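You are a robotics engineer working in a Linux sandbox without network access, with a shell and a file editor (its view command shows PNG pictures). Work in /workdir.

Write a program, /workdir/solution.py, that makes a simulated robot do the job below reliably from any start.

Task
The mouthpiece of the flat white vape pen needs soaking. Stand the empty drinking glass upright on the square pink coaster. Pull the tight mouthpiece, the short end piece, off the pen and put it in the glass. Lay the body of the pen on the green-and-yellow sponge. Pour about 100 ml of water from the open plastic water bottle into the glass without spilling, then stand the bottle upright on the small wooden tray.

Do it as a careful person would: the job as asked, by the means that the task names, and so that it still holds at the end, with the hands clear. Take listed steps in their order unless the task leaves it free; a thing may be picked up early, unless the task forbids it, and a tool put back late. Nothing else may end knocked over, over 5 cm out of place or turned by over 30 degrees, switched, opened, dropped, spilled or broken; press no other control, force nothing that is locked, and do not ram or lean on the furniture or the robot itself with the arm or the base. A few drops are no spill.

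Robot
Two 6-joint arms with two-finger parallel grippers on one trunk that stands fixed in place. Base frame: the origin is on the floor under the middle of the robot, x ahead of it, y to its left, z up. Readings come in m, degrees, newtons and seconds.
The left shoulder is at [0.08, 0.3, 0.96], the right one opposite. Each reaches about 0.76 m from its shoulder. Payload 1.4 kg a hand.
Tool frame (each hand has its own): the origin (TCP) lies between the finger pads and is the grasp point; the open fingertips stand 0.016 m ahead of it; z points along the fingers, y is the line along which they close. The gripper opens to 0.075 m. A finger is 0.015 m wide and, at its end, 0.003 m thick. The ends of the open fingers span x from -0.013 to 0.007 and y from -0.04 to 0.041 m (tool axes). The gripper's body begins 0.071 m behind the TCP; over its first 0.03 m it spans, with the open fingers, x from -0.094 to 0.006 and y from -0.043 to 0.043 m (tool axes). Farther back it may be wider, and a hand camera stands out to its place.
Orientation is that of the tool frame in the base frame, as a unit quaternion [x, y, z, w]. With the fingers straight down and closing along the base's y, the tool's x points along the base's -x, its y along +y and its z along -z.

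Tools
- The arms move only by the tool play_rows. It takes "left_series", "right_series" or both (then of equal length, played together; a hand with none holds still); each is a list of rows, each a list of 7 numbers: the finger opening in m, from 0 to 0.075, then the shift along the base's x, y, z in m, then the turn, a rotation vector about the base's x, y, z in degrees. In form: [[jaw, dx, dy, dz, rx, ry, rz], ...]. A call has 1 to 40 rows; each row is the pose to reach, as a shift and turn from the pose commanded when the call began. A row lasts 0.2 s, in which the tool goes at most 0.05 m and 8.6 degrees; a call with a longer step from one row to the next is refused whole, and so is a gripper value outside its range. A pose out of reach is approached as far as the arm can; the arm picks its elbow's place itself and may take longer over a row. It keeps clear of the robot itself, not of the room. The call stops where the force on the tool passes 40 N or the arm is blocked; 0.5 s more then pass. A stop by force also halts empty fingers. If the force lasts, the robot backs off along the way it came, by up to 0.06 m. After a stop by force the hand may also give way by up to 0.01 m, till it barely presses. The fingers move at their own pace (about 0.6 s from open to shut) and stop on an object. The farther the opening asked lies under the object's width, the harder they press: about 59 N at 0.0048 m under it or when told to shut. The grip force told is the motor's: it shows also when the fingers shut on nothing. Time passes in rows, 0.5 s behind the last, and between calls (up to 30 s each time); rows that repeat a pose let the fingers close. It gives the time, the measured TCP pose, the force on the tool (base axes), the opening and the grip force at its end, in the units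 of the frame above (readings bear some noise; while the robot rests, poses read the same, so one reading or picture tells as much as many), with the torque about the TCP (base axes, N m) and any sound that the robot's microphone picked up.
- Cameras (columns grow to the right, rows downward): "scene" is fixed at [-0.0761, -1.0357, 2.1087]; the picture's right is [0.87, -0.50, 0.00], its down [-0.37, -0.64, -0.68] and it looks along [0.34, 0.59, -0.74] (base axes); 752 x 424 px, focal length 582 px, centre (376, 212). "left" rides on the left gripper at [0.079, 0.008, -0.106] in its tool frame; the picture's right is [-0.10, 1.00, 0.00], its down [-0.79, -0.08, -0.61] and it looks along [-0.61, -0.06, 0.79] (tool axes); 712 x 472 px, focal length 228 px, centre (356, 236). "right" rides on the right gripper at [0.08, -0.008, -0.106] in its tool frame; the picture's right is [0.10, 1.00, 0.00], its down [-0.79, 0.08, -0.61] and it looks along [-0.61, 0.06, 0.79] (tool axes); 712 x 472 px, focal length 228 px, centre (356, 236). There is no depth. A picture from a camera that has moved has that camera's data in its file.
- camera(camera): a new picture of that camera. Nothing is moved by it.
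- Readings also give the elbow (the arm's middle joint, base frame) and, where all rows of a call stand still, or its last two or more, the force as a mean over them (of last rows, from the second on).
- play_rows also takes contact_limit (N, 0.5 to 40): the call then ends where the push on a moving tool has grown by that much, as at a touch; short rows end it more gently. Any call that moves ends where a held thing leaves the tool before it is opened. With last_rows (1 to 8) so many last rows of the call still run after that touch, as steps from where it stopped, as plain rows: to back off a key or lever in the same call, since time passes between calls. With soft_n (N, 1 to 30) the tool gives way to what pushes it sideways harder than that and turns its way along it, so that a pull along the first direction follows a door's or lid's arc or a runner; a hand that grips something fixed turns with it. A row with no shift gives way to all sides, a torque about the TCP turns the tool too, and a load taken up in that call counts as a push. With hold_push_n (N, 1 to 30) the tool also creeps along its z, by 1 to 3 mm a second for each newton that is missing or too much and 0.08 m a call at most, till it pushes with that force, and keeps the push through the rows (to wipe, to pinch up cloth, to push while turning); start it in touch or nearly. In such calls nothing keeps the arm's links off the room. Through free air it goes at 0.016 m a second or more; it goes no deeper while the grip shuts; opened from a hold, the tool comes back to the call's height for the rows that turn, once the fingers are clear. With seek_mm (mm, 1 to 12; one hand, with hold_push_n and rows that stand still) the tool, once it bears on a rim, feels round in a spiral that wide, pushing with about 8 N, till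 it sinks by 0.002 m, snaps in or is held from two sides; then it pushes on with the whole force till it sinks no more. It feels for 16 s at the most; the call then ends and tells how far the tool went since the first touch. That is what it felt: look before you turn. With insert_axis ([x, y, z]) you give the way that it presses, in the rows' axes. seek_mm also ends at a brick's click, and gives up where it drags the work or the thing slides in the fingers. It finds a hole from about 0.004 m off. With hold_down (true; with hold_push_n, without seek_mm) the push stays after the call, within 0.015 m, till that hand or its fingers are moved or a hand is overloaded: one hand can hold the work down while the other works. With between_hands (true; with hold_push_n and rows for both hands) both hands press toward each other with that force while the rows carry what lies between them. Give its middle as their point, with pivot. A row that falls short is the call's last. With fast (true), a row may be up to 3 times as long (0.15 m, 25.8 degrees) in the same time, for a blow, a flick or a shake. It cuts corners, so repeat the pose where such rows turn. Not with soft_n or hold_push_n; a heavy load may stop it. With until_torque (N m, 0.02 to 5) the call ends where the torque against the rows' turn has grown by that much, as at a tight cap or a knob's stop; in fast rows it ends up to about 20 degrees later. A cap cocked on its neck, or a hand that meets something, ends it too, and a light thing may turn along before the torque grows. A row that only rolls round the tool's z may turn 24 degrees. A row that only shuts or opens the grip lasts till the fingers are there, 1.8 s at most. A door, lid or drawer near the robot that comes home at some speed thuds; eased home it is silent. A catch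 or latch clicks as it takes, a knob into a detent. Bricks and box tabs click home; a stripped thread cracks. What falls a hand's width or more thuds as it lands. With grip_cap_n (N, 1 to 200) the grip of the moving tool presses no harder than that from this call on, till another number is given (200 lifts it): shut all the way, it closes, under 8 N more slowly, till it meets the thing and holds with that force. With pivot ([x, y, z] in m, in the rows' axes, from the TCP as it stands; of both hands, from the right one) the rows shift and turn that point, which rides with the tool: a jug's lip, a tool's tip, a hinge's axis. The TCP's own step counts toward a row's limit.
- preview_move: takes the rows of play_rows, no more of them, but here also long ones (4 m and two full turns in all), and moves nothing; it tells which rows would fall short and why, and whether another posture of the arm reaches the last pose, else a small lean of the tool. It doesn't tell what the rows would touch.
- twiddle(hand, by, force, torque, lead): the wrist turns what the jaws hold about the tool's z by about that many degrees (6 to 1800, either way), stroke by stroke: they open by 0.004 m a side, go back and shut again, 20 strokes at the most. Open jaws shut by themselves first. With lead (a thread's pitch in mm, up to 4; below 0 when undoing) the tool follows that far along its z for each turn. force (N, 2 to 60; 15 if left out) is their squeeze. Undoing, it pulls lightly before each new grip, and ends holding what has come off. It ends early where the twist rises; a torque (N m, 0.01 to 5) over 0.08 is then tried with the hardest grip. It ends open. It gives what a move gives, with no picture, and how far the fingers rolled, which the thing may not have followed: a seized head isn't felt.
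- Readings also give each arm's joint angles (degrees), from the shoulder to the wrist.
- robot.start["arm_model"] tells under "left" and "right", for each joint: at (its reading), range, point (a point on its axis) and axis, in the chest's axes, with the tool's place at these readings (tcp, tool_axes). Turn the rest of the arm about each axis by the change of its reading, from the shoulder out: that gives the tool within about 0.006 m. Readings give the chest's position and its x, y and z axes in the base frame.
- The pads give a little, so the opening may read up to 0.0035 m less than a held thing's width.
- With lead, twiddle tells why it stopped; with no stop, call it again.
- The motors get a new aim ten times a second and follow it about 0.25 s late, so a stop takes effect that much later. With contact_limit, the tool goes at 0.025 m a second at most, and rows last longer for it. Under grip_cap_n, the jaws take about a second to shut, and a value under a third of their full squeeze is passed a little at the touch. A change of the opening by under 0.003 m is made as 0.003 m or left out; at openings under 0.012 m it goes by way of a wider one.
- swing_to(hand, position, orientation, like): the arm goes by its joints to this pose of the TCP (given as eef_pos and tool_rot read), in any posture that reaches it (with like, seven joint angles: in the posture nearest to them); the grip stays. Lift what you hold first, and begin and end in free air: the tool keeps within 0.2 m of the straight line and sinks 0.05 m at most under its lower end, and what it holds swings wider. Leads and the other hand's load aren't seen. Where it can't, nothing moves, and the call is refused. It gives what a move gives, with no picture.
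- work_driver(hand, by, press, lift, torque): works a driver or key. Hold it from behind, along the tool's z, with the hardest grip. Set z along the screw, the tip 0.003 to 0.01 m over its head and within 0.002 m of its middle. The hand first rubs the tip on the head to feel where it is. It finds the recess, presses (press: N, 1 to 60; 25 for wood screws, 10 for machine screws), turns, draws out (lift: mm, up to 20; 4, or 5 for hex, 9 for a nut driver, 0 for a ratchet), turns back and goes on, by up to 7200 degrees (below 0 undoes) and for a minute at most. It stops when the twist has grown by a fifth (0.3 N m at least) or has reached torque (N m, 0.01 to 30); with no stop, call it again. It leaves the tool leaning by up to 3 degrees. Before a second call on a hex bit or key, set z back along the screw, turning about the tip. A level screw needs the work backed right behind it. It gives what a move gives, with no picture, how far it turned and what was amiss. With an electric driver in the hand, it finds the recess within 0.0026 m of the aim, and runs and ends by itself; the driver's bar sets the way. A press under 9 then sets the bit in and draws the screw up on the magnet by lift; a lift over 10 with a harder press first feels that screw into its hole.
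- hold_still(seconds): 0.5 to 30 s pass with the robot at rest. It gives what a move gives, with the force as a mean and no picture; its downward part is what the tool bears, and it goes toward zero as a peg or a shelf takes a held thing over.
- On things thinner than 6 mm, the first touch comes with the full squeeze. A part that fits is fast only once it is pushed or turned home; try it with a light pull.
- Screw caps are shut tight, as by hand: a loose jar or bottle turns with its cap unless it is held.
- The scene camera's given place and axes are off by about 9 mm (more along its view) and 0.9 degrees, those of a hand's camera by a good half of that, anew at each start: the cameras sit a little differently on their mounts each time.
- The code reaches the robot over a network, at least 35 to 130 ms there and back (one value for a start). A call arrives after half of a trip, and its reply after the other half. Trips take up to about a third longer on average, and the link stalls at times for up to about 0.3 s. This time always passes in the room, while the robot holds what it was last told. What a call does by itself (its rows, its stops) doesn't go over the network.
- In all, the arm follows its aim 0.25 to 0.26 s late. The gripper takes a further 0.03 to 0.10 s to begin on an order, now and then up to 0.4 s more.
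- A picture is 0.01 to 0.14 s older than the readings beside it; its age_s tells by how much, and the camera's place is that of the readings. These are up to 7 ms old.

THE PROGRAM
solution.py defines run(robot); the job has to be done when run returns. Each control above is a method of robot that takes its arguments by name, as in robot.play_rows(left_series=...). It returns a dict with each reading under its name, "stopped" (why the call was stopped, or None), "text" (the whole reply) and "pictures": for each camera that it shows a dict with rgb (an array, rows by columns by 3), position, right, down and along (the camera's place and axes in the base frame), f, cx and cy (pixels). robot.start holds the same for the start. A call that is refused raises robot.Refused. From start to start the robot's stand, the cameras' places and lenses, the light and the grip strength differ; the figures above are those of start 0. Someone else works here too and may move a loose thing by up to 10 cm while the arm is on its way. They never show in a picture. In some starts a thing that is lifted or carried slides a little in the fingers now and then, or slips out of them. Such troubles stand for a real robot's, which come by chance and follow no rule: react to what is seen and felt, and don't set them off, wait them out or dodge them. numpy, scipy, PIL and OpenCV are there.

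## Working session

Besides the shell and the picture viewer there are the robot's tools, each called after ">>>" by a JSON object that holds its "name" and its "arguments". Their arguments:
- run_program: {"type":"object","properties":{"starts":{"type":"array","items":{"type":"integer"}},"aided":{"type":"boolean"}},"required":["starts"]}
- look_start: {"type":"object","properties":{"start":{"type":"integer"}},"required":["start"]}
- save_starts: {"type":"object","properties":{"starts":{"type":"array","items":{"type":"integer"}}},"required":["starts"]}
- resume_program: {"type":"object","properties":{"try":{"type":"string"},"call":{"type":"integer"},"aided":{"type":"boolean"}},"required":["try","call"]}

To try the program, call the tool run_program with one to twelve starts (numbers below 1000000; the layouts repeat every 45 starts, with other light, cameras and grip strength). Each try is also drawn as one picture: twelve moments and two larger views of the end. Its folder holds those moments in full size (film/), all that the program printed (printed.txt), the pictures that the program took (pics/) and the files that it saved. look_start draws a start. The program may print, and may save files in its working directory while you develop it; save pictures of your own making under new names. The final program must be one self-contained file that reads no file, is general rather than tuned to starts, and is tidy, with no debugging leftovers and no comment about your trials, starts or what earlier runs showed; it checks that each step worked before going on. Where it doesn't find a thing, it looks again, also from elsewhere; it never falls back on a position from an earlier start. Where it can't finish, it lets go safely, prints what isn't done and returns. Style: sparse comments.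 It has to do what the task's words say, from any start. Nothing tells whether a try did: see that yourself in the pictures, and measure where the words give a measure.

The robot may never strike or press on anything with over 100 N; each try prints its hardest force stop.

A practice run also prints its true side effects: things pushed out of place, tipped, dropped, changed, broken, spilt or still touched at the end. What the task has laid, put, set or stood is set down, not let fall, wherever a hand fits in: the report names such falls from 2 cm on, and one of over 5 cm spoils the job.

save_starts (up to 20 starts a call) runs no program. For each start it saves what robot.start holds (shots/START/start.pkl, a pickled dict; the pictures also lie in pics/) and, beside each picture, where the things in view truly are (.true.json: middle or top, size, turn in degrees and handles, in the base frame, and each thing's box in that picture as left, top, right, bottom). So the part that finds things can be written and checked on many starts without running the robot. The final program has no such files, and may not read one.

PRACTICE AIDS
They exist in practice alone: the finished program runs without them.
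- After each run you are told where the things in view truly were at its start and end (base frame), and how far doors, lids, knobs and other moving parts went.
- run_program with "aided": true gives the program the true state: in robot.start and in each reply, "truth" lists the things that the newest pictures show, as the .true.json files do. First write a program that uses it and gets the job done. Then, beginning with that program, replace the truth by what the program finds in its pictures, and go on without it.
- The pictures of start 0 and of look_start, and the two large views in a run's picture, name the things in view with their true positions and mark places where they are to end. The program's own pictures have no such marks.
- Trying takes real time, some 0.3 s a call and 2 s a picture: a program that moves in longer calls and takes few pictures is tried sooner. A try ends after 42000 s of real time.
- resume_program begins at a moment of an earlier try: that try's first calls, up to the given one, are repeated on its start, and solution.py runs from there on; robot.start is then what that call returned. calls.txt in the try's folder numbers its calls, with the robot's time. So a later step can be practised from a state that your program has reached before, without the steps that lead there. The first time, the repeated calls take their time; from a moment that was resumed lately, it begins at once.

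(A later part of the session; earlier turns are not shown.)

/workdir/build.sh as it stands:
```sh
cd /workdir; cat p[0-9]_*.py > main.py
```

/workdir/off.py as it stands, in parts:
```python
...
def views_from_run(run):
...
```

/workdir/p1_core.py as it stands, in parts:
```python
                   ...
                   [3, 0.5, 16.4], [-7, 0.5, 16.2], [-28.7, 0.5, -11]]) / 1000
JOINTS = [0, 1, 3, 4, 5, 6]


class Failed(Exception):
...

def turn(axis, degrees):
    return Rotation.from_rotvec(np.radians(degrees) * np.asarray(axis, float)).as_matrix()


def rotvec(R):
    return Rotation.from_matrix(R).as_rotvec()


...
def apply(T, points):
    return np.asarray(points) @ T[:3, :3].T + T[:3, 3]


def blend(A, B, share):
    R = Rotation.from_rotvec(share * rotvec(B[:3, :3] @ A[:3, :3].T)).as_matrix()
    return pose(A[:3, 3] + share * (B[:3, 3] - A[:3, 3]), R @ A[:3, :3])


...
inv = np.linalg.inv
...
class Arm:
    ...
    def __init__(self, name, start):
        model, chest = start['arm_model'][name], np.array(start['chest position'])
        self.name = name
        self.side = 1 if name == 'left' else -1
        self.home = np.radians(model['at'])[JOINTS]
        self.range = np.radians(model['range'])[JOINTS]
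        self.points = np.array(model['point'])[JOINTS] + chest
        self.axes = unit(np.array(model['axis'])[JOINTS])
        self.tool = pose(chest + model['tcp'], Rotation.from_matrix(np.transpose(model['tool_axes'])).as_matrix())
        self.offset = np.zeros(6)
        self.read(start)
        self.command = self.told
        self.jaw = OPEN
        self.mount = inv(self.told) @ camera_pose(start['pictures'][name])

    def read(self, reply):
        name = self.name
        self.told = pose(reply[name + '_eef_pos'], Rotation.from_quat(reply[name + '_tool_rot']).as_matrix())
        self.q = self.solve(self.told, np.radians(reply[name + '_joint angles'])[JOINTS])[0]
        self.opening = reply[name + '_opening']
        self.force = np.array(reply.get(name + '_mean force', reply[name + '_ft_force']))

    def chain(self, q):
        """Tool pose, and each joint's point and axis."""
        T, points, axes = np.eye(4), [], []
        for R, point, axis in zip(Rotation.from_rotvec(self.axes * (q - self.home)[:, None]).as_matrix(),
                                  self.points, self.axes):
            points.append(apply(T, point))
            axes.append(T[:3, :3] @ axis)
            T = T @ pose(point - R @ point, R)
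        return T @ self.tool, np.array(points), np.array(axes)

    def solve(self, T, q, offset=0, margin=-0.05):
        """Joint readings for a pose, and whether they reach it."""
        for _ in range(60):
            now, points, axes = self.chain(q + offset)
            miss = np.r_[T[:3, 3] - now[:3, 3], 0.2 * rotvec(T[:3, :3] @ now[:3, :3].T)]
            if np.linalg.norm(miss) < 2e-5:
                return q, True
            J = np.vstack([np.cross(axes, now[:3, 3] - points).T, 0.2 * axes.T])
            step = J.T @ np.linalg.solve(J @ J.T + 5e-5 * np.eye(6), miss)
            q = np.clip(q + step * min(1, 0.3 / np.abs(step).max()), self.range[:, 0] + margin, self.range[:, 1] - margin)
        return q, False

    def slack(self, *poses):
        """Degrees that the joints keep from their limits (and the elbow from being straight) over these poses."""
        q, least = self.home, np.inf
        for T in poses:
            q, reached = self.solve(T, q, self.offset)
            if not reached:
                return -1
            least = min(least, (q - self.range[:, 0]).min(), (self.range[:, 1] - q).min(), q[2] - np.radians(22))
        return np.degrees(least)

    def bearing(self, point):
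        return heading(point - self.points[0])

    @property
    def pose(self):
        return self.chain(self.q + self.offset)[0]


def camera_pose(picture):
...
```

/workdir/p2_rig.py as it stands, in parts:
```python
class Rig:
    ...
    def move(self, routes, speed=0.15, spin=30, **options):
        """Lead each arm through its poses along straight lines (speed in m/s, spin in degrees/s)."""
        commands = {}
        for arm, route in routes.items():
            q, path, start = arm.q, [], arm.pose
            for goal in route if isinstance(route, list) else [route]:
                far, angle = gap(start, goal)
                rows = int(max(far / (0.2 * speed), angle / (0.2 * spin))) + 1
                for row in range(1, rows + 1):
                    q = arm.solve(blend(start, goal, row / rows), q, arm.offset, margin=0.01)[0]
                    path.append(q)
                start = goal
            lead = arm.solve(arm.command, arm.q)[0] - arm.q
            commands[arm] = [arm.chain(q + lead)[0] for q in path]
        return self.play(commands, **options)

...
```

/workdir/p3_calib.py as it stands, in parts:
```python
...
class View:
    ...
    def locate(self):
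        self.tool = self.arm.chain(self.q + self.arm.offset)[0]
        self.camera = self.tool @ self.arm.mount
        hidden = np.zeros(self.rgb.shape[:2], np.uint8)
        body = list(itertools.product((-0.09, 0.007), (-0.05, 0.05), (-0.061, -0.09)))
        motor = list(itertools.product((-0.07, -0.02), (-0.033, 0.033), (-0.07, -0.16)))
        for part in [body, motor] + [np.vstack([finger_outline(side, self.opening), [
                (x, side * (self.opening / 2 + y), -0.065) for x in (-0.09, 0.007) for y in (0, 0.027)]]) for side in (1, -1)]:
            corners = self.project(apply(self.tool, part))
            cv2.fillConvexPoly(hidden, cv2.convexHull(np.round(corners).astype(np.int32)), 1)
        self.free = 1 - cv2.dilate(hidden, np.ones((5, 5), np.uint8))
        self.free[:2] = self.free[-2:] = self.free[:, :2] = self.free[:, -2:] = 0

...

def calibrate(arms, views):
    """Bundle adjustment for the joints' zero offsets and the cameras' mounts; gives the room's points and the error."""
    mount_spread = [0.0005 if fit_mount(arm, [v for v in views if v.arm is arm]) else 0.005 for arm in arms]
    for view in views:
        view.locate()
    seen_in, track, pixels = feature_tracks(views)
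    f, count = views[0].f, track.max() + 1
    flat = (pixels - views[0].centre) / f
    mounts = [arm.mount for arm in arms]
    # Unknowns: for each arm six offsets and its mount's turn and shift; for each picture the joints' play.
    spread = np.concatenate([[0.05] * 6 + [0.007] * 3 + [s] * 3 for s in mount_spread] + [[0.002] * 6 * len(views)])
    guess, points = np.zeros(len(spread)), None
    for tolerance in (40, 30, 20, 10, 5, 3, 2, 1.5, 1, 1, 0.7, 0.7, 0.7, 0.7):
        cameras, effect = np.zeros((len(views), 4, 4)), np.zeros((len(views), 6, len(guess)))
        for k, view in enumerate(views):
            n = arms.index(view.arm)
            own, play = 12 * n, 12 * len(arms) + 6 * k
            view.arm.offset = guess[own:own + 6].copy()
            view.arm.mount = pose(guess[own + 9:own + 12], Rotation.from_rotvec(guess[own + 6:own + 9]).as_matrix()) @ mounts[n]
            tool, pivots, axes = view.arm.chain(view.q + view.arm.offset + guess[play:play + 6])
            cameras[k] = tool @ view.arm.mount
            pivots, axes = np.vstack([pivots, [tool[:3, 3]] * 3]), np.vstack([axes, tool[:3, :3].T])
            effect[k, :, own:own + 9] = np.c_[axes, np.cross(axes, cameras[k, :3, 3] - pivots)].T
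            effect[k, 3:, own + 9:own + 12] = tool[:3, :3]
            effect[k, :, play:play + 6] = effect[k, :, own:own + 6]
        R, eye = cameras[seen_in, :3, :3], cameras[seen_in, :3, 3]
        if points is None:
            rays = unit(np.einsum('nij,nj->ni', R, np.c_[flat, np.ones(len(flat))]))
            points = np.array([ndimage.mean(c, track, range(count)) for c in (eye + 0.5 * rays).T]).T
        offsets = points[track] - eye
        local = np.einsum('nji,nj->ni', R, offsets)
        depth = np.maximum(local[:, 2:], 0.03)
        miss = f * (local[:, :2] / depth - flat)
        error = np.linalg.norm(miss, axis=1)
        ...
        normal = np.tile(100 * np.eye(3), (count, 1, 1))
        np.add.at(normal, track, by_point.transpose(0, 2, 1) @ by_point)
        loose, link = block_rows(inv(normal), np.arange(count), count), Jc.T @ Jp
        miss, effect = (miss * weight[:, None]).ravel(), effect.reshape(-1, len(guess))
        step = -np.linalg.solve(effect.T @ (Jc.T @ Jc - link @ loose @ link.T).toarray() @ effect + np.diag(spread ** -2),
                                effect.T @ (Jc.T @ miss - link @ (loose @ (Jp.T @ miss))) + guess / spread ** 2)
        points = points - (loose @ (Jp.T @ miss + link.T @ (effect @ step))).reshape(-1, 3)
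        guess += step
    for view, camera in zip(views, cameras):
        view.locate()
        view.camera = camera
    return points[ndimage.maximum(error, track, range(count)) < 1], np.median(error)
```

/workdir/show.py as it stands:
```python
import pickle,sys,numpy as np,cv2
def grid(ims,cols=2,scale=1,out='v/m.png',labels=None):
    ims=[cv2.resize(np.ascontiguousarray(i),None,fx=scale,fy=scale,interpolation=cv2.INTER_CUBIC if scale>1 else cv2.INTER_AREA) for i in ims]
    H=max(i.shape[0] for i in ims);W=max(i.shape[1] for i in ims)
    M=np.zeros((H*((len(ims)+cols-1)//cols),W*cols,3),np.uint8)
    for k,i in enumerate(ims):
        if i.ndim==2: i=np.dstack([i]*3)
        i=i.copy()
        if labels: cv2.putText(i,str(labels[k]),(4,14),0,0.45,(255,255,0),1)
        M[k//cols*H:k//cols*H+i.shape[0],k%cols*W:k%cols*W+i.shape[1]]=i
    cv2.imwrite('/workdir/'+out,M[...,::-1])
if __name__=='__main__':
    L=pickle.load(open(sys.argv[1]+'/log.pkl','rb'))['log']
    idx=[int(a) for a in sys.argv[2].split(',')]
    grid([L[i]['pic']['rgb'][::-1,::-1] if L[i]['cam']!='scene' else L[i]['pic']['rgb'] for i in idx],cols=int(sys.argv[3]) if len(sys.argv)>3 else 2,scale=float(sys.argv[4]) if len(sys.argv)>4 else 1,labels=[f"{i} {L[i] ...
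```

```bash
cd /workdir && cat ba2.py ba3.py && cat shots/3/pics/000_scene.true.json | head -c 5000
```

```text
from ba import *
def fkN(a,q,extra=None):
    n=len(q);R=np.tile(np.eye(3),(n,1,1));t=np.zeros((n,3));P=[];A=[]
    for i in range(6):
        Ri=Rot.from_rotvec(a.ax[i]*(q[:,i:i+1]-a.at[i])).as_matrix()
        P.append(R@a.pt[i]+t);A.append(R@a.ax[i])
        t=t+np.einsum('nij,nj->ni',R,a.pt[i]-Ri@a.pt[i]);R=R@Ri
    return R@a.tcp+t,R@a.R0,np.stack(P,1),np.stack(A,1)
def grav(a,q):
    p,R,P,A=fkN(a,q)
    com=[(P[:,1]+P[:,2])/2,(P[:,2]+P[:,3])/2,(P[:,3]+P[:,4])/2,P[:,5],p+R@np.array([-0.04,0,-0.09])]; m=[1.47,0.98,0.47,0.4,0.7]
    tau=np.zeros((len(q),6))
    for j in range(1,6):
        for k in range(j-1,5): tau[:,j]+=(np.cross(com[k]-P[:,j],[0,0,-9.81*m[k]])*A[:,j]).sum(1)
    return tau
if __name__=='__main__':
  d,L,(ci,pi,xy)=load(sys.argv[1]);n=len(L)
  H=['left','right'];A=[Arm(d['model'][h]) for h in H]
  R0=np.array([camR(l['pic']) for l in L]);t0=np.array([l['pic']['position'] for l in L]);side=np.array([l['cam']=='right' for l in L])*1
  q=np.radians([np.array(l['r'][l['cam']+'_joint angles'])[J] for l in L])
  pe=np.array([l['r'][l['cam']+'_eef_pos'] for l in L]);Re=Rot.from_quat([l['r'][l['cam']+'_tool_rot'] for l in L]).as_matrix()
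  base=[fkN(A[s],q[side==s]) for s in(0,1)]; tau=[grav(A[s],q[side==s]) for s in(0,1)]
  dirs=[np.sign(np.diff(q[side==s],axis=0,prepend=q[side==s][:1])) for s in(0,1)]
  for s in(0,1):
    print('fk err',np.abs(base[s][0]-pe[side==s]).max(0)*1000,'tau',tau[s].min(0),tau[s].max(0))
    m=np.einsum('nji,nj->ni',Re[side==s],(t0-pe)[side==s]);print('mount',m.mean(0)*1000,m.std(0)*1000)
  N=34
  def mk(free):
    def poses(th):
        R=R0.copy();t=t0.copy()
        for s in(0,1):
            a=th[N*s:N*s+N];k=side==s
            dq=a[:6]+a[12:18]*tau[s]+a[18:24]*dirs[s]+a[24:30]*(q[k]-q[k].mean(0))
            if free: dq=dq+th[2*N:].reshape(n,6)[k]
            p,Rt=fkN(A[s],q[k]+dq)[:2]
            W=Rt@base[s][1].transpose(0,2,1)
            Rc=W@R0[k]; t[k]=p+np.einsum('nij,nj->ni',W,t0[k]-base[s][0])+Rt@a[9:12]
            R[k]=Rt@Rot.from_rotvec(a[6:9]).as_matrix()@Rt.transpose(0,2,1)@Rc
        return R,t,np.array([th[30:34],th[N+30:N+34]])[side]
    return poses
  z=1e-7
  for name,c,b,g,fr in [('offs',z,z,z,0),('offs+comp',.02,z,z,0),('+backlash',.02,.01,z,0),('+gain',.02,.01,.02,0),('free',.02,z,z,.004)]:
    sig=np.tile(np.r_[[.04]*6,[.008]*3,[.004]*3,[c]*6,[b]*6,[g]*6,[.003,.003,z,z]],2)
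    if fr: sig=np.r_[sig,[fr]*(6*n)]
    th,X,e,sd=solve(mk(fr),sig,ci,pi,xy,scales=(40,30,20,10,5,3,2,1.5,1,1,.7,.7,.7,.7))
    print(name,np.median(e),(e<1).mean())
    for s in(0,1):
        a=th[N*s:N*s+N];print('  off',np.degrees(a[:6]),'mount',np.degrees(a[6:9]),a[9:12]*1000,'K',a[30:32]*100,'\n     comp',np.degrees(a[12:18]),'bl',np.degrees(a[18:24]),'gain',a[24:30]*100)
    if fr:
        f=np.degrees(th[2*N:].reshape(n,6))
        for s in(0,1): print(f[side==s].std(0)); print(np.c_[f[side==s],dirs[s]][:12])
from ba2 import *
import copy
d,L,(ci,pi,xy)=load(sys.argv[1]);n=len(L)
H=['left','right'];A=[Arm(d['model'][h]) for h in H]
R0=np.array([camR(l['pic']) for l in L]);t0=np.array([l['pic']['position'] for l in L]);side=np.array([l['cam']=='right' for l in L])*1
q=np.radians([np.array(l['r'][l['cam']+'_joint angles'])[J] for l in L])
base=[fkN(A[s],q[side==s]) for s in(0,1)]; tau=[grav(A[s],q[side==s]) for s in(0,1)]
dirs=[np.sign(np.diff(q[side==s],axis=0,prepend=q[side==s][:1])) for s in(0,1)]
N=40
def poses(th):
    R=R0.copy();t=t0.copy()
    for s in(0,1):
        a=th[N*s:N*s+N];k=side==s
        dq=a[:6]+a[12:18]*tau[s]+a[18:24]*dirs[s]
        B=copy.copy(A[s]);B.pt=B.pt.copy();B.tcp=B.tcp.copy()
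        for i,j in((0,1),(1,2)):
            u=A[s].pt[j+1]-A[s].pt[j];u=u/np.linalg.norm(u)*a[30+i];B.pt[j+1:]+=u;B.tcp+=u
        p,Rt=fkN(B,q[k]+dq)[:2]
        Wb=Rot.from_rotvec(a[27:30]).as_matrix(); p=(p-A[s].pt[0])@Wb.T+A[s].pt[0]+a[24:27];Rt=Wb@Rt
        W=Rt@base[s][1].transpose(0,2,1)
        t[k]=p+np.einsum('nij,nj->ni',W,t0[k]-base[s][0])+Rt@a[9:12]+Rt@a[32:35]
        R[k]=Rt@Rot.from_rotvec(a[6:9]).as_matrix()@Rt.transpose(0,2,1)@W@R0[k]
    return R,t,np.array([th[36:40],th[N+36:N+40]])[side]
z=1e-7
for name,c,bt,br,ll,K in [('offs',z,z,z,z,z),('comp',.003,z,z,z,z),('base t',z,.015,z,z,z),('base t+comp',.003,.015,z,z,z),('base t r+comp',.003,.015,.01,z,z),('all',.003,.015,.01,.003,.003)]:
    sig=np.tile(np.r_[[.05]*6,[.008]*3,[.006]*3,[c]*6,[.003]*6,[bt]*3,[br,br,z],[ll]*2,[z]*4,[K,K,z,z]],2)
    th,X,e,sd=solve(poses,sig,ci,pi,xy,scales=(40,30,20,10,5,3,2,1.5,1,1,.7,.7,.7,.7))
    print(name,round(np.median(e),4),round(np.mean(np.log1p(np.minimum(e,3)**2/.25)),4))
    for s in(0,1):
        a=th[N*s:N*s+N];print('  off',np.degrees(a[:6]),'mount',a[9:12]*1000,'comp',np.degrees(a[13:16]),'base',a[24:27]*1000,np.degrees(a[27:29]),'len',a[30:32]*1000,a[36:38]*100)
{"time_s": 0.0, "things": [{"name": "drinking glass", "centre": [0.48, -0.22, 0.796], "size": [0.08, 0.078, 0.092], "yaw": -90.0, "tilt": 0, "foot_top_z": [0.75, 0.842], "box": [481, 189, 532, 247]}, {"name": "coaster", "centre": [0.61, -0.1, 0.752], "size": [0.1, 0.1, 0.004], "yaw": -90.0, "tilt": 0, "foot_top_z": [0.75, 0.754], "box": [414, 123, 474, 180]}, {"name": "vape pen", "centre": [0.459, 0.282, 0.756], "size": [0.022, 0.012, 0.083], "yaw": 68.0, "tilt": 90, "foot_top_z": [0.75, 0.762], "box": [206, 171, 242, 214]}, {"name": "vape mouthpiece", "centre": [0.509, 0.262, 0.756], "size": [0.022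, 0.012, 0.025], "yaw": 68.0, "tilt": 90, "foot_top_z": [0.75, 0.762], "box": [233, 160, 250, 177]}, {"name": "sponge", "centre": [0.45, -0.09, 0.766], "corners": [[0.48, -0.135, 0.753], [0.48, -0.045, 0.753], [0.42, -0.045, 0.753], [0.42, -0.135, 0.779]], "top_z": 0.782, "box": [397, 206, 456, 253]}, {"name": "water bottle", "centre": [0.62, -0.26, 0.856], "size": [0.064, 0.064, 0.213], "yaw": -90.0, "tilt": 0, "foot_top_z": [0.75, 0.963], "box": [514, 97, 574, 176]}, {"name": "wooden tray", "centre": [0.48, -0.35, 0.756], "size": [0.12, 0.08, 0.012], "yaw": 0.0, "tilt": 0, "foot_top_z": [0.75, 0.762], "box": [549, 226, 590, 276]}, {"name": "end of the coiled cable", "centre": [0.396, 0.368, 0.756], "size": [0.013, 0.016, 0.013], "yaw": -79.0, "tilt": 6, "foot_top_z": [0.749, 0.763], "box": [165, 212, 173, 222]}, {"name": "studio headphones", "centre": [0.482, 0.095, 0.792], "size": [0.264, 0.164, 0.086], "yaw": -66.0, "tilt": 3, "foot_top_z": [0.745, 0.84], "box": [251, 139, 402, 241]}, {"name": "headphone cable", "centre": [0.393, 0.3, 0.655], "corners": [[0.445, 0.223, 0.773], [0.387, 0.366, 0.751], [0.38, 0.367, 0.741], [0.433, 0.227, 0.772]], "top_z": 0.773, "box": [168, 201, 252, 259]}, {"name": "B5 piano key", "centre": [0.655, 0.306, 0.792], "handles": [[0.616, 0.31, 0.796]], "moves": "turns", "axis": [-0.03, -1.0, 0.0], "pivot": [0.796, 0.305, 0.79], "now": -0.0, "shut_open": [0.0, 3.0], "box": [217, 47, 250, 117]}, {"name": "A5 piano key", "centre": [0.656, 0.331, 0.792], "handles": [[0.617, 0.333, 0.796]], "moves": "turns", "axis": [-0.03, -1.0, 0.0], "pivot": [0.797, 0.328, 0.79], "now": -0.0, "shut_open": [0.0, 3.0], "box": [204, 45, 234, 114]}, {"name": "G5 piano key", "centre": [0.657, 0.357, 0.792], "handles": [[0.618, 0.357, 0.796]], "moves": "turns", "axis":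 [-0.03, -1.0, 0.0], "pivot": [0.797, 0.352, 0.79], "now": -0.0, "shut_open": [0.0, 3.0], "box": [192, 43, 221, 112]}, {"name": "C6 piano key", "centre": [0.664, 0.285, 0.792], "handles": [[0.616, 0.286, 0.796]], "moves": "turns", "axis": [-0.03, -1.0, 0.0], "pivot": [0.796, 0.281, 0.79], "now": -0.0, "shut_open": [0.0, 3.0], "box": [229, 49, 261, 119]}, {"name": "F5 piano key", "centre": [0.657, 0.382, 0.792], "handles": [[0.618, 0.38, 0.796]], "moves": "turns", "axis": [-0.03, -1.0, 0.0], "pivot": [0.798, 0.375, 0.79], "now": -0.0, "shut_open": [0.0, 3.0], "box": [180, 40, 207, 110]}, {"name": "chequered mouse pad", "centre": [0.534, 0.522, 0.751], "size": [0.234, 0.2, 0.002], "yaw": -91.0, "tilt": 0, "foot_top_z": [0.75, 0.752], "box": [54, 92, 183, 194]}]}
```

View /workdir/start0/pics/000_scene.png

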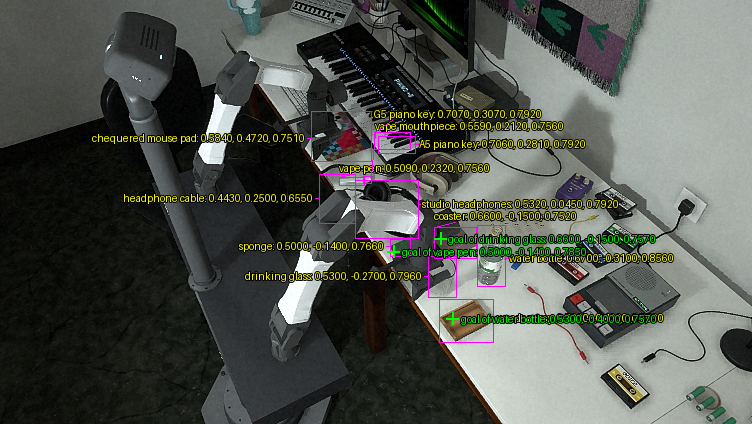

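```bash
cd /workdir && cat > v1.py <<'E'
from off import *
from show import grid
import sys
arms,V,C=views_from_run(sys.argv[1])
idx=[int(a) for a in sys.argv[2].split(',')]
grid([V[i].rgb[::-1,::-1] for i in idx],cols=int(sys.argv[3]),scale=float(sys.argv[4]),labels=[f'{i} {V[i].arm.name} n{V[i].n}' for i in idx])
E
python v1.py runs/009_start0 2,3,4,5,8,9 2 1; ls runs; cat runs/009_start0/printed.txt; ls runs/009_start0
```

```text
004_start0
005_start2
005_start3
006_start3
007_start3
008_start2
009_start0
009_start1
009_start11
009_start37
009_start6
009_start7
cal.pkl
calls.pkl
calls.txt
film
film.png
pics
printed.txt
solution.py
```

View /workdir/v/m.png

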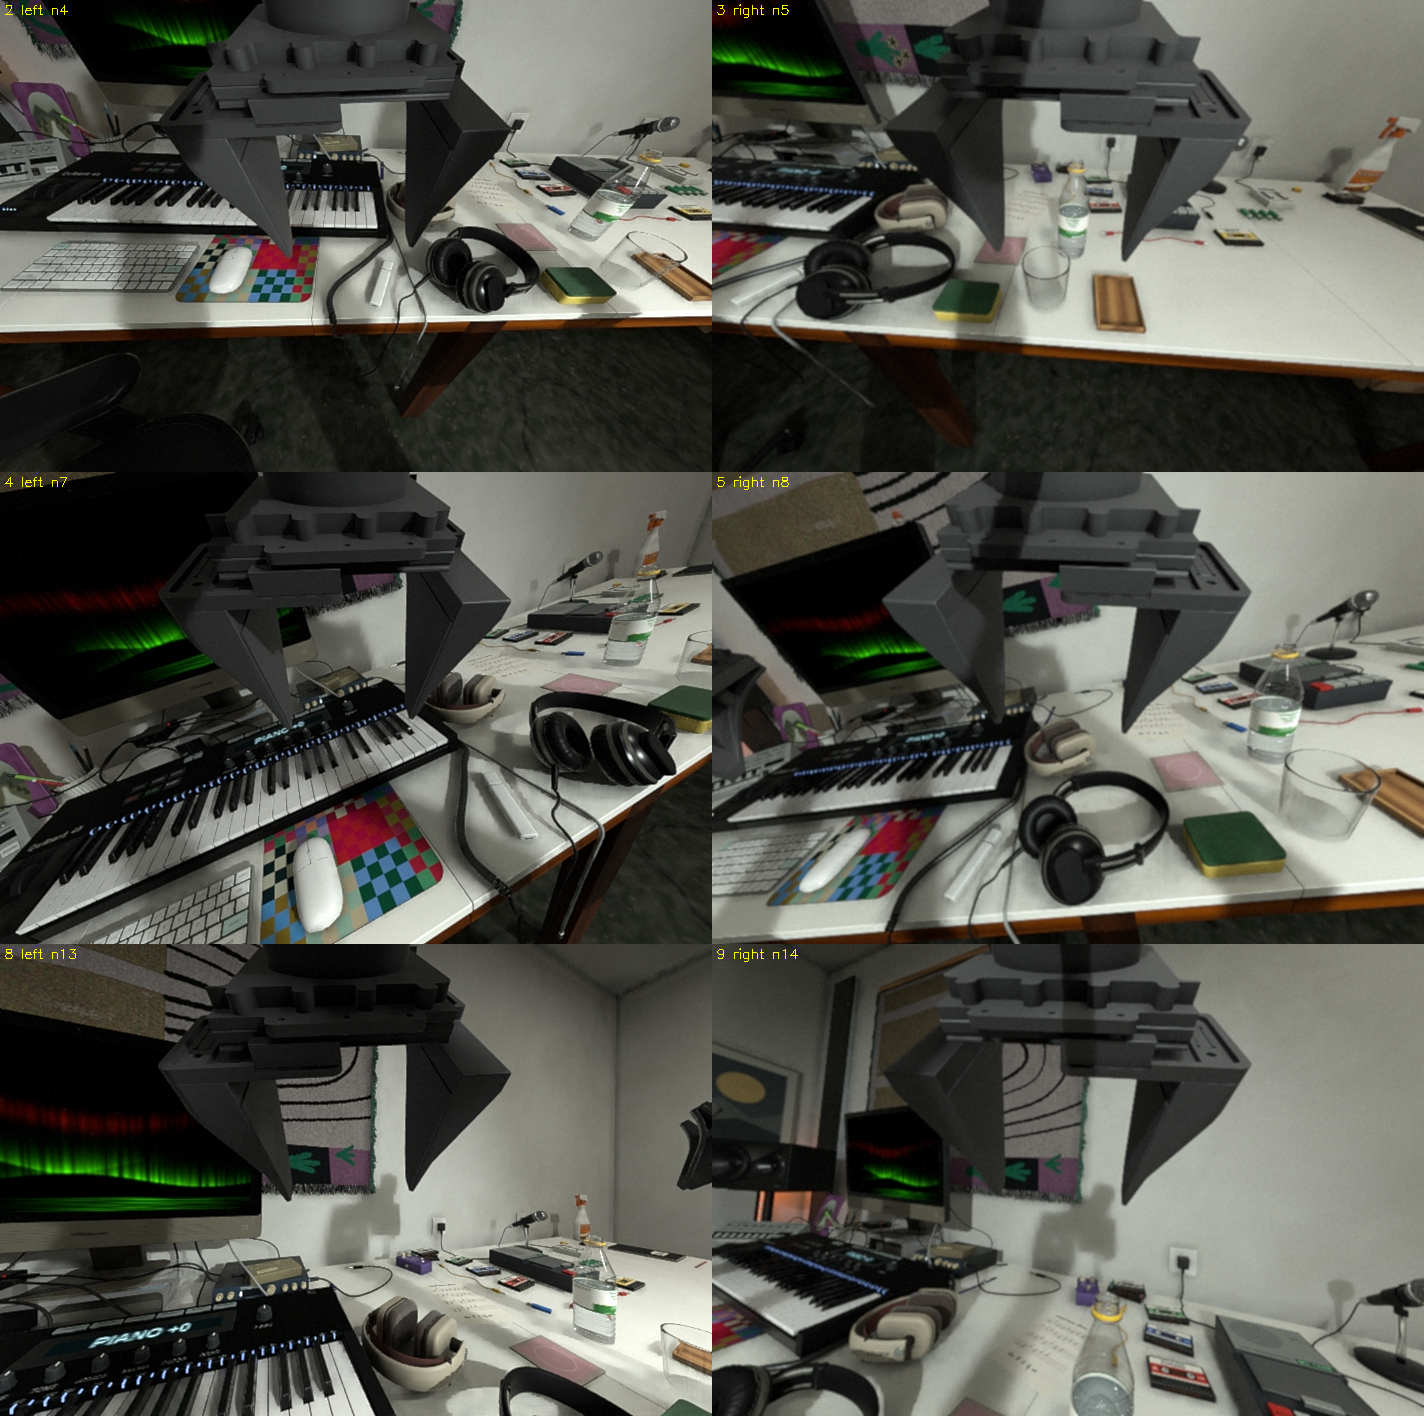

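```bash
cd /workdir && python - <<'E'
import re
s=open('p1_core.py').read()
s=s.replace("JOINTS = [0, 1, 3, 4, 5, 6]\n","JOINTS = [0, 1, 3, 4, 5, 6]\nLINK_WEIGHTS = np.array([14, 10, 5, 4, 7])\n")
s=s.replace("        self.offset = np.zeros(6)\n","        self.base, self.offset, self.flex = np.eye(4), np.zeros(6), np.zeros(6)\n")
s=s.replace("self.q = self.solve(self.told, np.radians(reply[name + '_joint angles'])[JOINTS])[0]","self.q = self.solve(self.chain, self.told, np.radians(reply[name + '_joint angles'])[JOINTS])[0]\n        self.pose = self.actual(self.q)[0]")
s=s.replace('''    def chain(self, q):
        """Tool pose, and each joint's point and axis."""
        T, points, axes = np.eye(4), [], []
''','''    def chain(self, q, T=np.eye(4)):
        """Tool pose, and each joint's point and axis."""
        points, axes = [], []
''')
s=s.replace('''    def solve(self, T, q, offset=0, margin=-0.05):
        """Joint readings for a pose, and whether they reach it."""
        for _ in range(60):
            now, points, axes = self.chain(q + offset)
''','''    def burden(self, q):
        """Torque that the arm's own weight puts on each joint."""
        tool, points, axes = self.chain(q)
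        centres = np.vstack([(points[1:4] + points[2:5]) / 2, points[5], apply(tool, [-0.04, 0, -0.09])])
        torques = np.einsum('jlk,jk->jl', np.cross(centres - points[:, None], -Z), axes)
        return np.triu(torques, -1) @ LINK_WEIGHTS

    def actual(self, q, play=0):
        """The chain as it truly stands at these readings."""
        return self.chain(q + self.offset + self.flex * self.burden(q) + play, self.base)

    def solve(self, model, T, q, margin=-0.05):
        """Joint readings for a pose, and whether they reach it."""
        for _ in range(60):
            now, points, axes = model(q)
''')
s=s.replace("q, reached = self.solve(T, q, self.offset)","q, reached = self.solve(self.actual, T, q)")
s=s.replace('''
    @property
    def pose(self):
        return self.chain(self.q + self.offset)[0]
''','')
open('p1_core.py','w').write(s)
s=open('p2_rig.py').read()
s=s.replace("arm.solve(blend(start, goal, row / rows), q, arm.offset, margin=0.01)","arm.solve(arm.actual, blend(start, goal, row / rows), q, margin=0.01)")
s=s.replace("arm.solve(arm.command, arm.q)","arm.solve(arm.chain, arm.command, arm.q)")
open('p2_rig.py','w').write(s)
s=open('p3_calib.py').read()
s=s.replace("self.tool = self.arm.chain(self.q + self.arm.offset)[0]","self.tool = self.arm.actual(self.q)[0]")
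a=s.index("    # Unknowns: for each arm"); b=s.index("        R, eye = cameras")
s=s[:a]+'''    # Unknowns of an arm: joint offsets, flex, turn and shift of its camera and of its base. Of a picture: the joints' play.
    spread = np.concatenate([np.repeat([0.05, 0.003, 0.007, s, BT, BS], [6, 6, 3, 3, 3, 3]) for s in mount_spread]
                            + [[PLAY] * 6 * len(views)])
    guess, points = np.zeros(len(spread)), None
    for tolerance in (40, 30, 20, 10, 5, 3, 2, 1.5, 1, 1, 0.7, 0.7, 0.7, 0.7):
        for arm, mount, own in zip(arms, mounts, guess[:24 * len(arms)].reshape(-1, 24).copy()):
            arm.offset, arm.flex = own[:6], own[6:12]
            arm.mount = pose(own[15:18], matrix(own[12:15])) @ mount
            arm.base = pose(arm.points[0] + own[21:24], matrix(own[18:21])) @ pose(-arm.points[0])
        cameras, effect = np.zeros((len(views), 4, 4)), np.zeros((len(views), 6, len(guess)))
        for k, view in enumerate(views):
            own, play = 24 * arms.index(view.arm), 24 * len(arms) + 6 * k
            tool, pivots, axes = view.arm.actual(view.q, guess[play:play + 6])
            cameras[k] = tool @ view.arm.mount
            joints = np.c_[axes, np.cross(axes, cameras[k, :3, 3] - pivots)]
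            rigid = [np.block([[R, np.cross(R, cameras[k, :3, 3] - pivot)], [np.zeros((3, 3)), R]])
                     for R, pivot in ((tool[:3, :3].T, tool[:3, 3]), (np.eye(3), pivots[0]))]
            effect[k, :, own:own + 24] = np.vstack([joints, joints * view.arm.burden(view.q)[:, None], *rigid]).T
            effect[k, :, play:play + 6] = joints.T
'''+s[b:]
s=s.replace("    for view, camera in zip(views, cameras):\n","    for arm in arms:\n        arm.pose = arm.actual(arm.q)[0]\n    for view, camera in zip(views, cameras):\n")
s=s.replace("def calibrate(","BT, BS, PLAY = 0.005, 0.012, 0.0015\n\n\ndef calibrate(")
open('p3_calib.py','w').write(s)
s=open('p1_core.py').read()
s=s.replace('''def turn(axis, degrees):
    return Rotation.from_rotvec(np.radians(degrees) * np.asarray(axis, float)).as_matrix()
''','''def matrix(vector):
    return Rotation.from_rotvec(vector).as_matrix()


def turn(axis, degrees):
    return matrix(np.radians(degrees) * np.asarray(axis, float))
''')
s=s.replace("Rotation.from_rotvec(share * rotvec(B[:3, :3] @ A[:3, :3].T)).as_matrix()","matrix(share * rotvec(B[:3, :3] @ A[:3, :3].T))")
s=s.replace('''zip(Rotation.from_rotvec(self.axes * (q - self.home)[:, None]).as_matrix(),
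                                  self.points, self.axes):''','''zip(matrix(self.axes * (q - self.home)[:, None]), self.points, self.axes):''')
open('p1_core.py','w').write(s)
E
sh build.sh; cat > t5.py <<'E'
from off import *; import time,sys
for s in(0,1,11,6,7,37):
  for BT,BS,PL in ((1e-6,1e-6,.002),(1e-6,.015,.0015),(.005,.015,.0015)):
    m.BT,m.BS,m.PLAY=BT,BS,PL
    run=f'runs/009_start{s}'; arms,V,C=views_from_run(run); t=time.time(); M0=[a.mount for a in arms]
    P,e=m.calibrate(arms,V)
    k=(np.abs(P[:,2]-0.75)<0.04)&(P[:,0]<0.95); h,b=np.histogram(P[k,2],np.arange(.71,.79,.001)); z=b[np.convolve(h,[1,1,1],'same').argmax()]+.0005
    c=np.array([0,0,z]);A=np.c_[P[:,0]-.55,P[:,1],np.ones(len(P))]
    for tol in(.004,.003,.002,.002):
        k=np.abs(A@c-P[:,2])<tol; c=np.linalg.lstsq(A[k],P[k,2],rcond=None)[0]
    print(s,BT,BS,len(P),round(e,3),round(time.time()-t,1),'table',k.sum(),np.degrees(c[:2]),round(c[2],4))
    if BS>1e-3:
      for a,M in zip(arms,M0):
        print('   ',np.degrees(a.offset),'fl',np.degrees(a.flex[1:5]),'m',(1000*(a.mount@m.inv(M))[:3,3]).round(),'b',(1000*(m.apply(a.base,a.points[0])-a.points[0])).round(),np.degrees(m.rotvec(a.base[:3,:3])))
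E
python t5.py
```

```text
0 1e-06 1e-06 264 0.264 4.4 table 51 [-0.21 -0.16] 0.7486
0 1e-06 0.015 266 0.264 5.0 table 49 [-0.04 -0.2 ] 0.7545
    [-1.34 -0.05 -0.86  2.51 -3.3   2.02] fl [0.04 0.12 0.15 0.18] m [ 5. -3.  1.] b [-11.   3.   5.] [-0.  0.  0.]
    [ 1.    0.34 -0.73 -0.94  1.96  2.44] fl [0.04 0.11 0.1  0.11] m [ 0. -5.  5.] b [-20.  -1.  13.] [ 0. -0.  0.]
0 0.005 0.015 265 0.263 4.6 table 53 [-0.81 -0.35] 0.7563
    [-1.3   0.03 -1.02  2.66 -3.21  2.02] fl [0.04 0.11 0.14 0.15] m [ 5. -3.  1.] b [-11.   3.   7.] [-0.02  0.17  0.01]
    [ 0.97  0.3  -0.57 -1.1   1.91  2.43] fl [0.04 0.13 0.11 0.14] m [ 0. -5.  5.] b [-19.  -1.  13.] [ 0.03 -0.23  0.01]
1 1e-06 1e-06 147 0.263 3.7 table 27 [-0.22 -0.12] 0.7417
1 1e-06 0.015 147 0.266 3.5 table 26 [0.07 0.14] 0.7459
    [ 0.04  1.34 -1.24 -3.33  0.89 -4.42] fl [ 0.04  0.08 -0.01  0.08] m [0. 2. 1.] b [-5. -0.  9.] [-0. -0. -0.]
    [-0.13  0.21 -0.01 -3.49 -0.04 -0.66] fl [ 0.03 -0.01  0.16  0.02] m [ 0. -4. -3.] b [-4.  1. -2.] [ 0.  0. -0.]
1 0.005 0.015 149 0.262 3.8 table 31 [-0.39 -0.01] 0.7464
    [ 0.02  1.31 -1.18 -3.38  0.89 -4.42] fl [ 0.04  0.08 -0.01  0.08] m [0. 2. 1.] b [-5. -1.  8.] [-0.04 -0.14 -0.  ]
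    [-0.11  0.19 -0.06 -3.41 -0.02 -0.67] fl [ 0.03 -0.01  0.16  0.01] m [ 0. -4. -3.] b [-4.  1.  0.] [ 0.02  0.12 -0.  ]
11 1e-06 1e-06 160 0.261 3.7 table 43 [-0.68 -0.19] 0.7504
11 1e-06 0.015 159 0.266 3.6 table 44 [-0.73 -0.2 ] 0.7519
    [-0.79  0.44 -0.42  2.6  -0.76  1.52] fl [0.03 0.1  0.15 0.07] m [  6.  -3. -15.] b [-3.  0.  3.] [ 0. -0.  0.]
    [ 0.89 -0.31 -0.47  1.53  0.9   2.33] fl [0.05 0.13 0.16 0.11] m [-5. -2. -3.] b [-3. -0.  2.] [-0.  0.  0.]
11 0.005 0.015 160 0.264 3.9 table 41 [-0.65 -0.22] 0.7531
    [-0.78  0.5  -0.46  2.63 -0.78  1.54] fl [0.03 0.1  0.15 0.07] m [  6.  -3. -15.] b [-3.  0.  4.] [ 0.12 -0.03  0.01]
    [ 0.83 -0.1  -0.58  1.7   0.82  2.33] fl [0.03 0.11 0.16 0.11] m [-5. -2. -3.] b [-3. -1.  1.] [-0.12  0.02  0.01]
6 1e-06 1e-06 146 0.268 3.9 table 21 [ 0.03 -0.05] 0.754
6 1e-06 0.015 144 0.268 3.7 table 22 [-0.13 -0.12] 0.7557
    [ 0.11  0.18 -0.9   3.62  0.32  1.75] fl [ 0.05  0.04 -0.    0.07] m [-5.  0.  5.] b [2. 1. 2.] [-0. -0. -0.]
    [-0.02 -0.64  0.54 -0.13 -0.78 -0.94] fl [0.02 0.14 0.1  0.11] m [-1. -4.  5.] b [-7. -3.  4.] [ 0.  0. -0.]
6 0.005 0.015 143 0.264 3.7 table 20 [-0.11 -0.11] 0.7558
    [ 0.07  0.15 -0.86  3.56  0.31  1.74] fl [0.05 0.05 0.   0.08] m [-5.  0.  5.] b [2. 0. 2.] [-0.08 -0.08 -0.  ]
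    [ 0.01 -0.6   0.54 -0.06 -0.73 -0.97] fl [0.02 0.13 0.1  0.1 ] m [-1. -4.  5.] b [-7. -3.  4.] [0.08 0.06 0.  ]
7 1e-06 1e-06 179 0.229 4.0 table 31 [-0.25 -0.03] 0.7463
7 1e-06 0.015 179 0.227 4.6 table 30 [0.   0.14] 0.7479
    [ 0.9   0.09 -0.74 -4.5   2.51 -2.97] fl [0.04 0.16 0.01 0.22] m [ 5.  5. -2.] b [-14.  -1.   4.] [-0.  0. -0.]
    [-0.58  0.65 -1.18  1.26 -1.31 -1.12] fl [ 0.02  0.08  0.12 -0.  ] m [-5.  5.  7.] b [ 5.  2. -0.] [ 0. -0. -0.]
7 0.005 0.015 179 0.229 4.3 table 30 [-0.32  0.01] 0.7495
    [ 0.54  0.12 -0.97 -4.3   2.59 -2.99] fl [0.04 0.14 0.03 0.15] m [ 5.  5. -2.] b [-16.  -1.   6.] [-0.07  0.4  -0.01]
    [-0.29  0.73 -1.04  1.13 -1.35 -1.12] fl [0.02 0.09 0.1  0.09] m [-5.  5.  7.] b [ 7.  3. -1.] [ 0.07 -0.41 -0.  ]
37 1e-06 1e-06 159 0.244 5.8 table 36 [-0.57 -0.13] 0.7504
37 1e-06 0.015 158 0.254 4.8 table 34 [-0.77 -0.34] 0.7519
    [ 0.55 -0.48 -0.09  5.04  1.62 -2.13] fl [0.06 0.12 0.15 0.2 ] m [-5. -2.  2.] b [ 7. -3. -1.] [ 0.  0. -0.]
    [ 0.51 -0.49  0.09 -1.46  1.12  1.65] fl [0.07 0.08 0.08 0.02] m [ 0. -8. -0.] b [-17.  -3.   8.] [-0. -0.  0.]
37 0.005 0.015 156 0.256 4.0 table 36 [-0.25 -0.23] 0.7532
    [ 0.54 -0.41 -0.25  5.17  1.65 -2.1 ] fl [0.06 0.12 0.13 0.17] m [-5. -2.  2.] b [ 7. -3.  1.] [ 0.12  0.19 -0.01]
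    [ 0.36 -0.54  0.27 -1.62  1.03  1.66] fl [0.07 0.09 0.11 0.04] m [ 0. -8. -0.] b [-17.  -2.   7.] [-0.12 -0.22  0.  ]
```

```bash
cd /workdir && sed -i '/^BT, BS, PLAY/,+2d; s/s, BT, BS\]/s, 0.002, 0.012]/; s/\[\[PLAY\]/[[0.0015]/' p3_calib.py && sh build.sh && python show.py runs/006_start3 30,32,33,35,36,38 2 1
```

```text
(no output)
```

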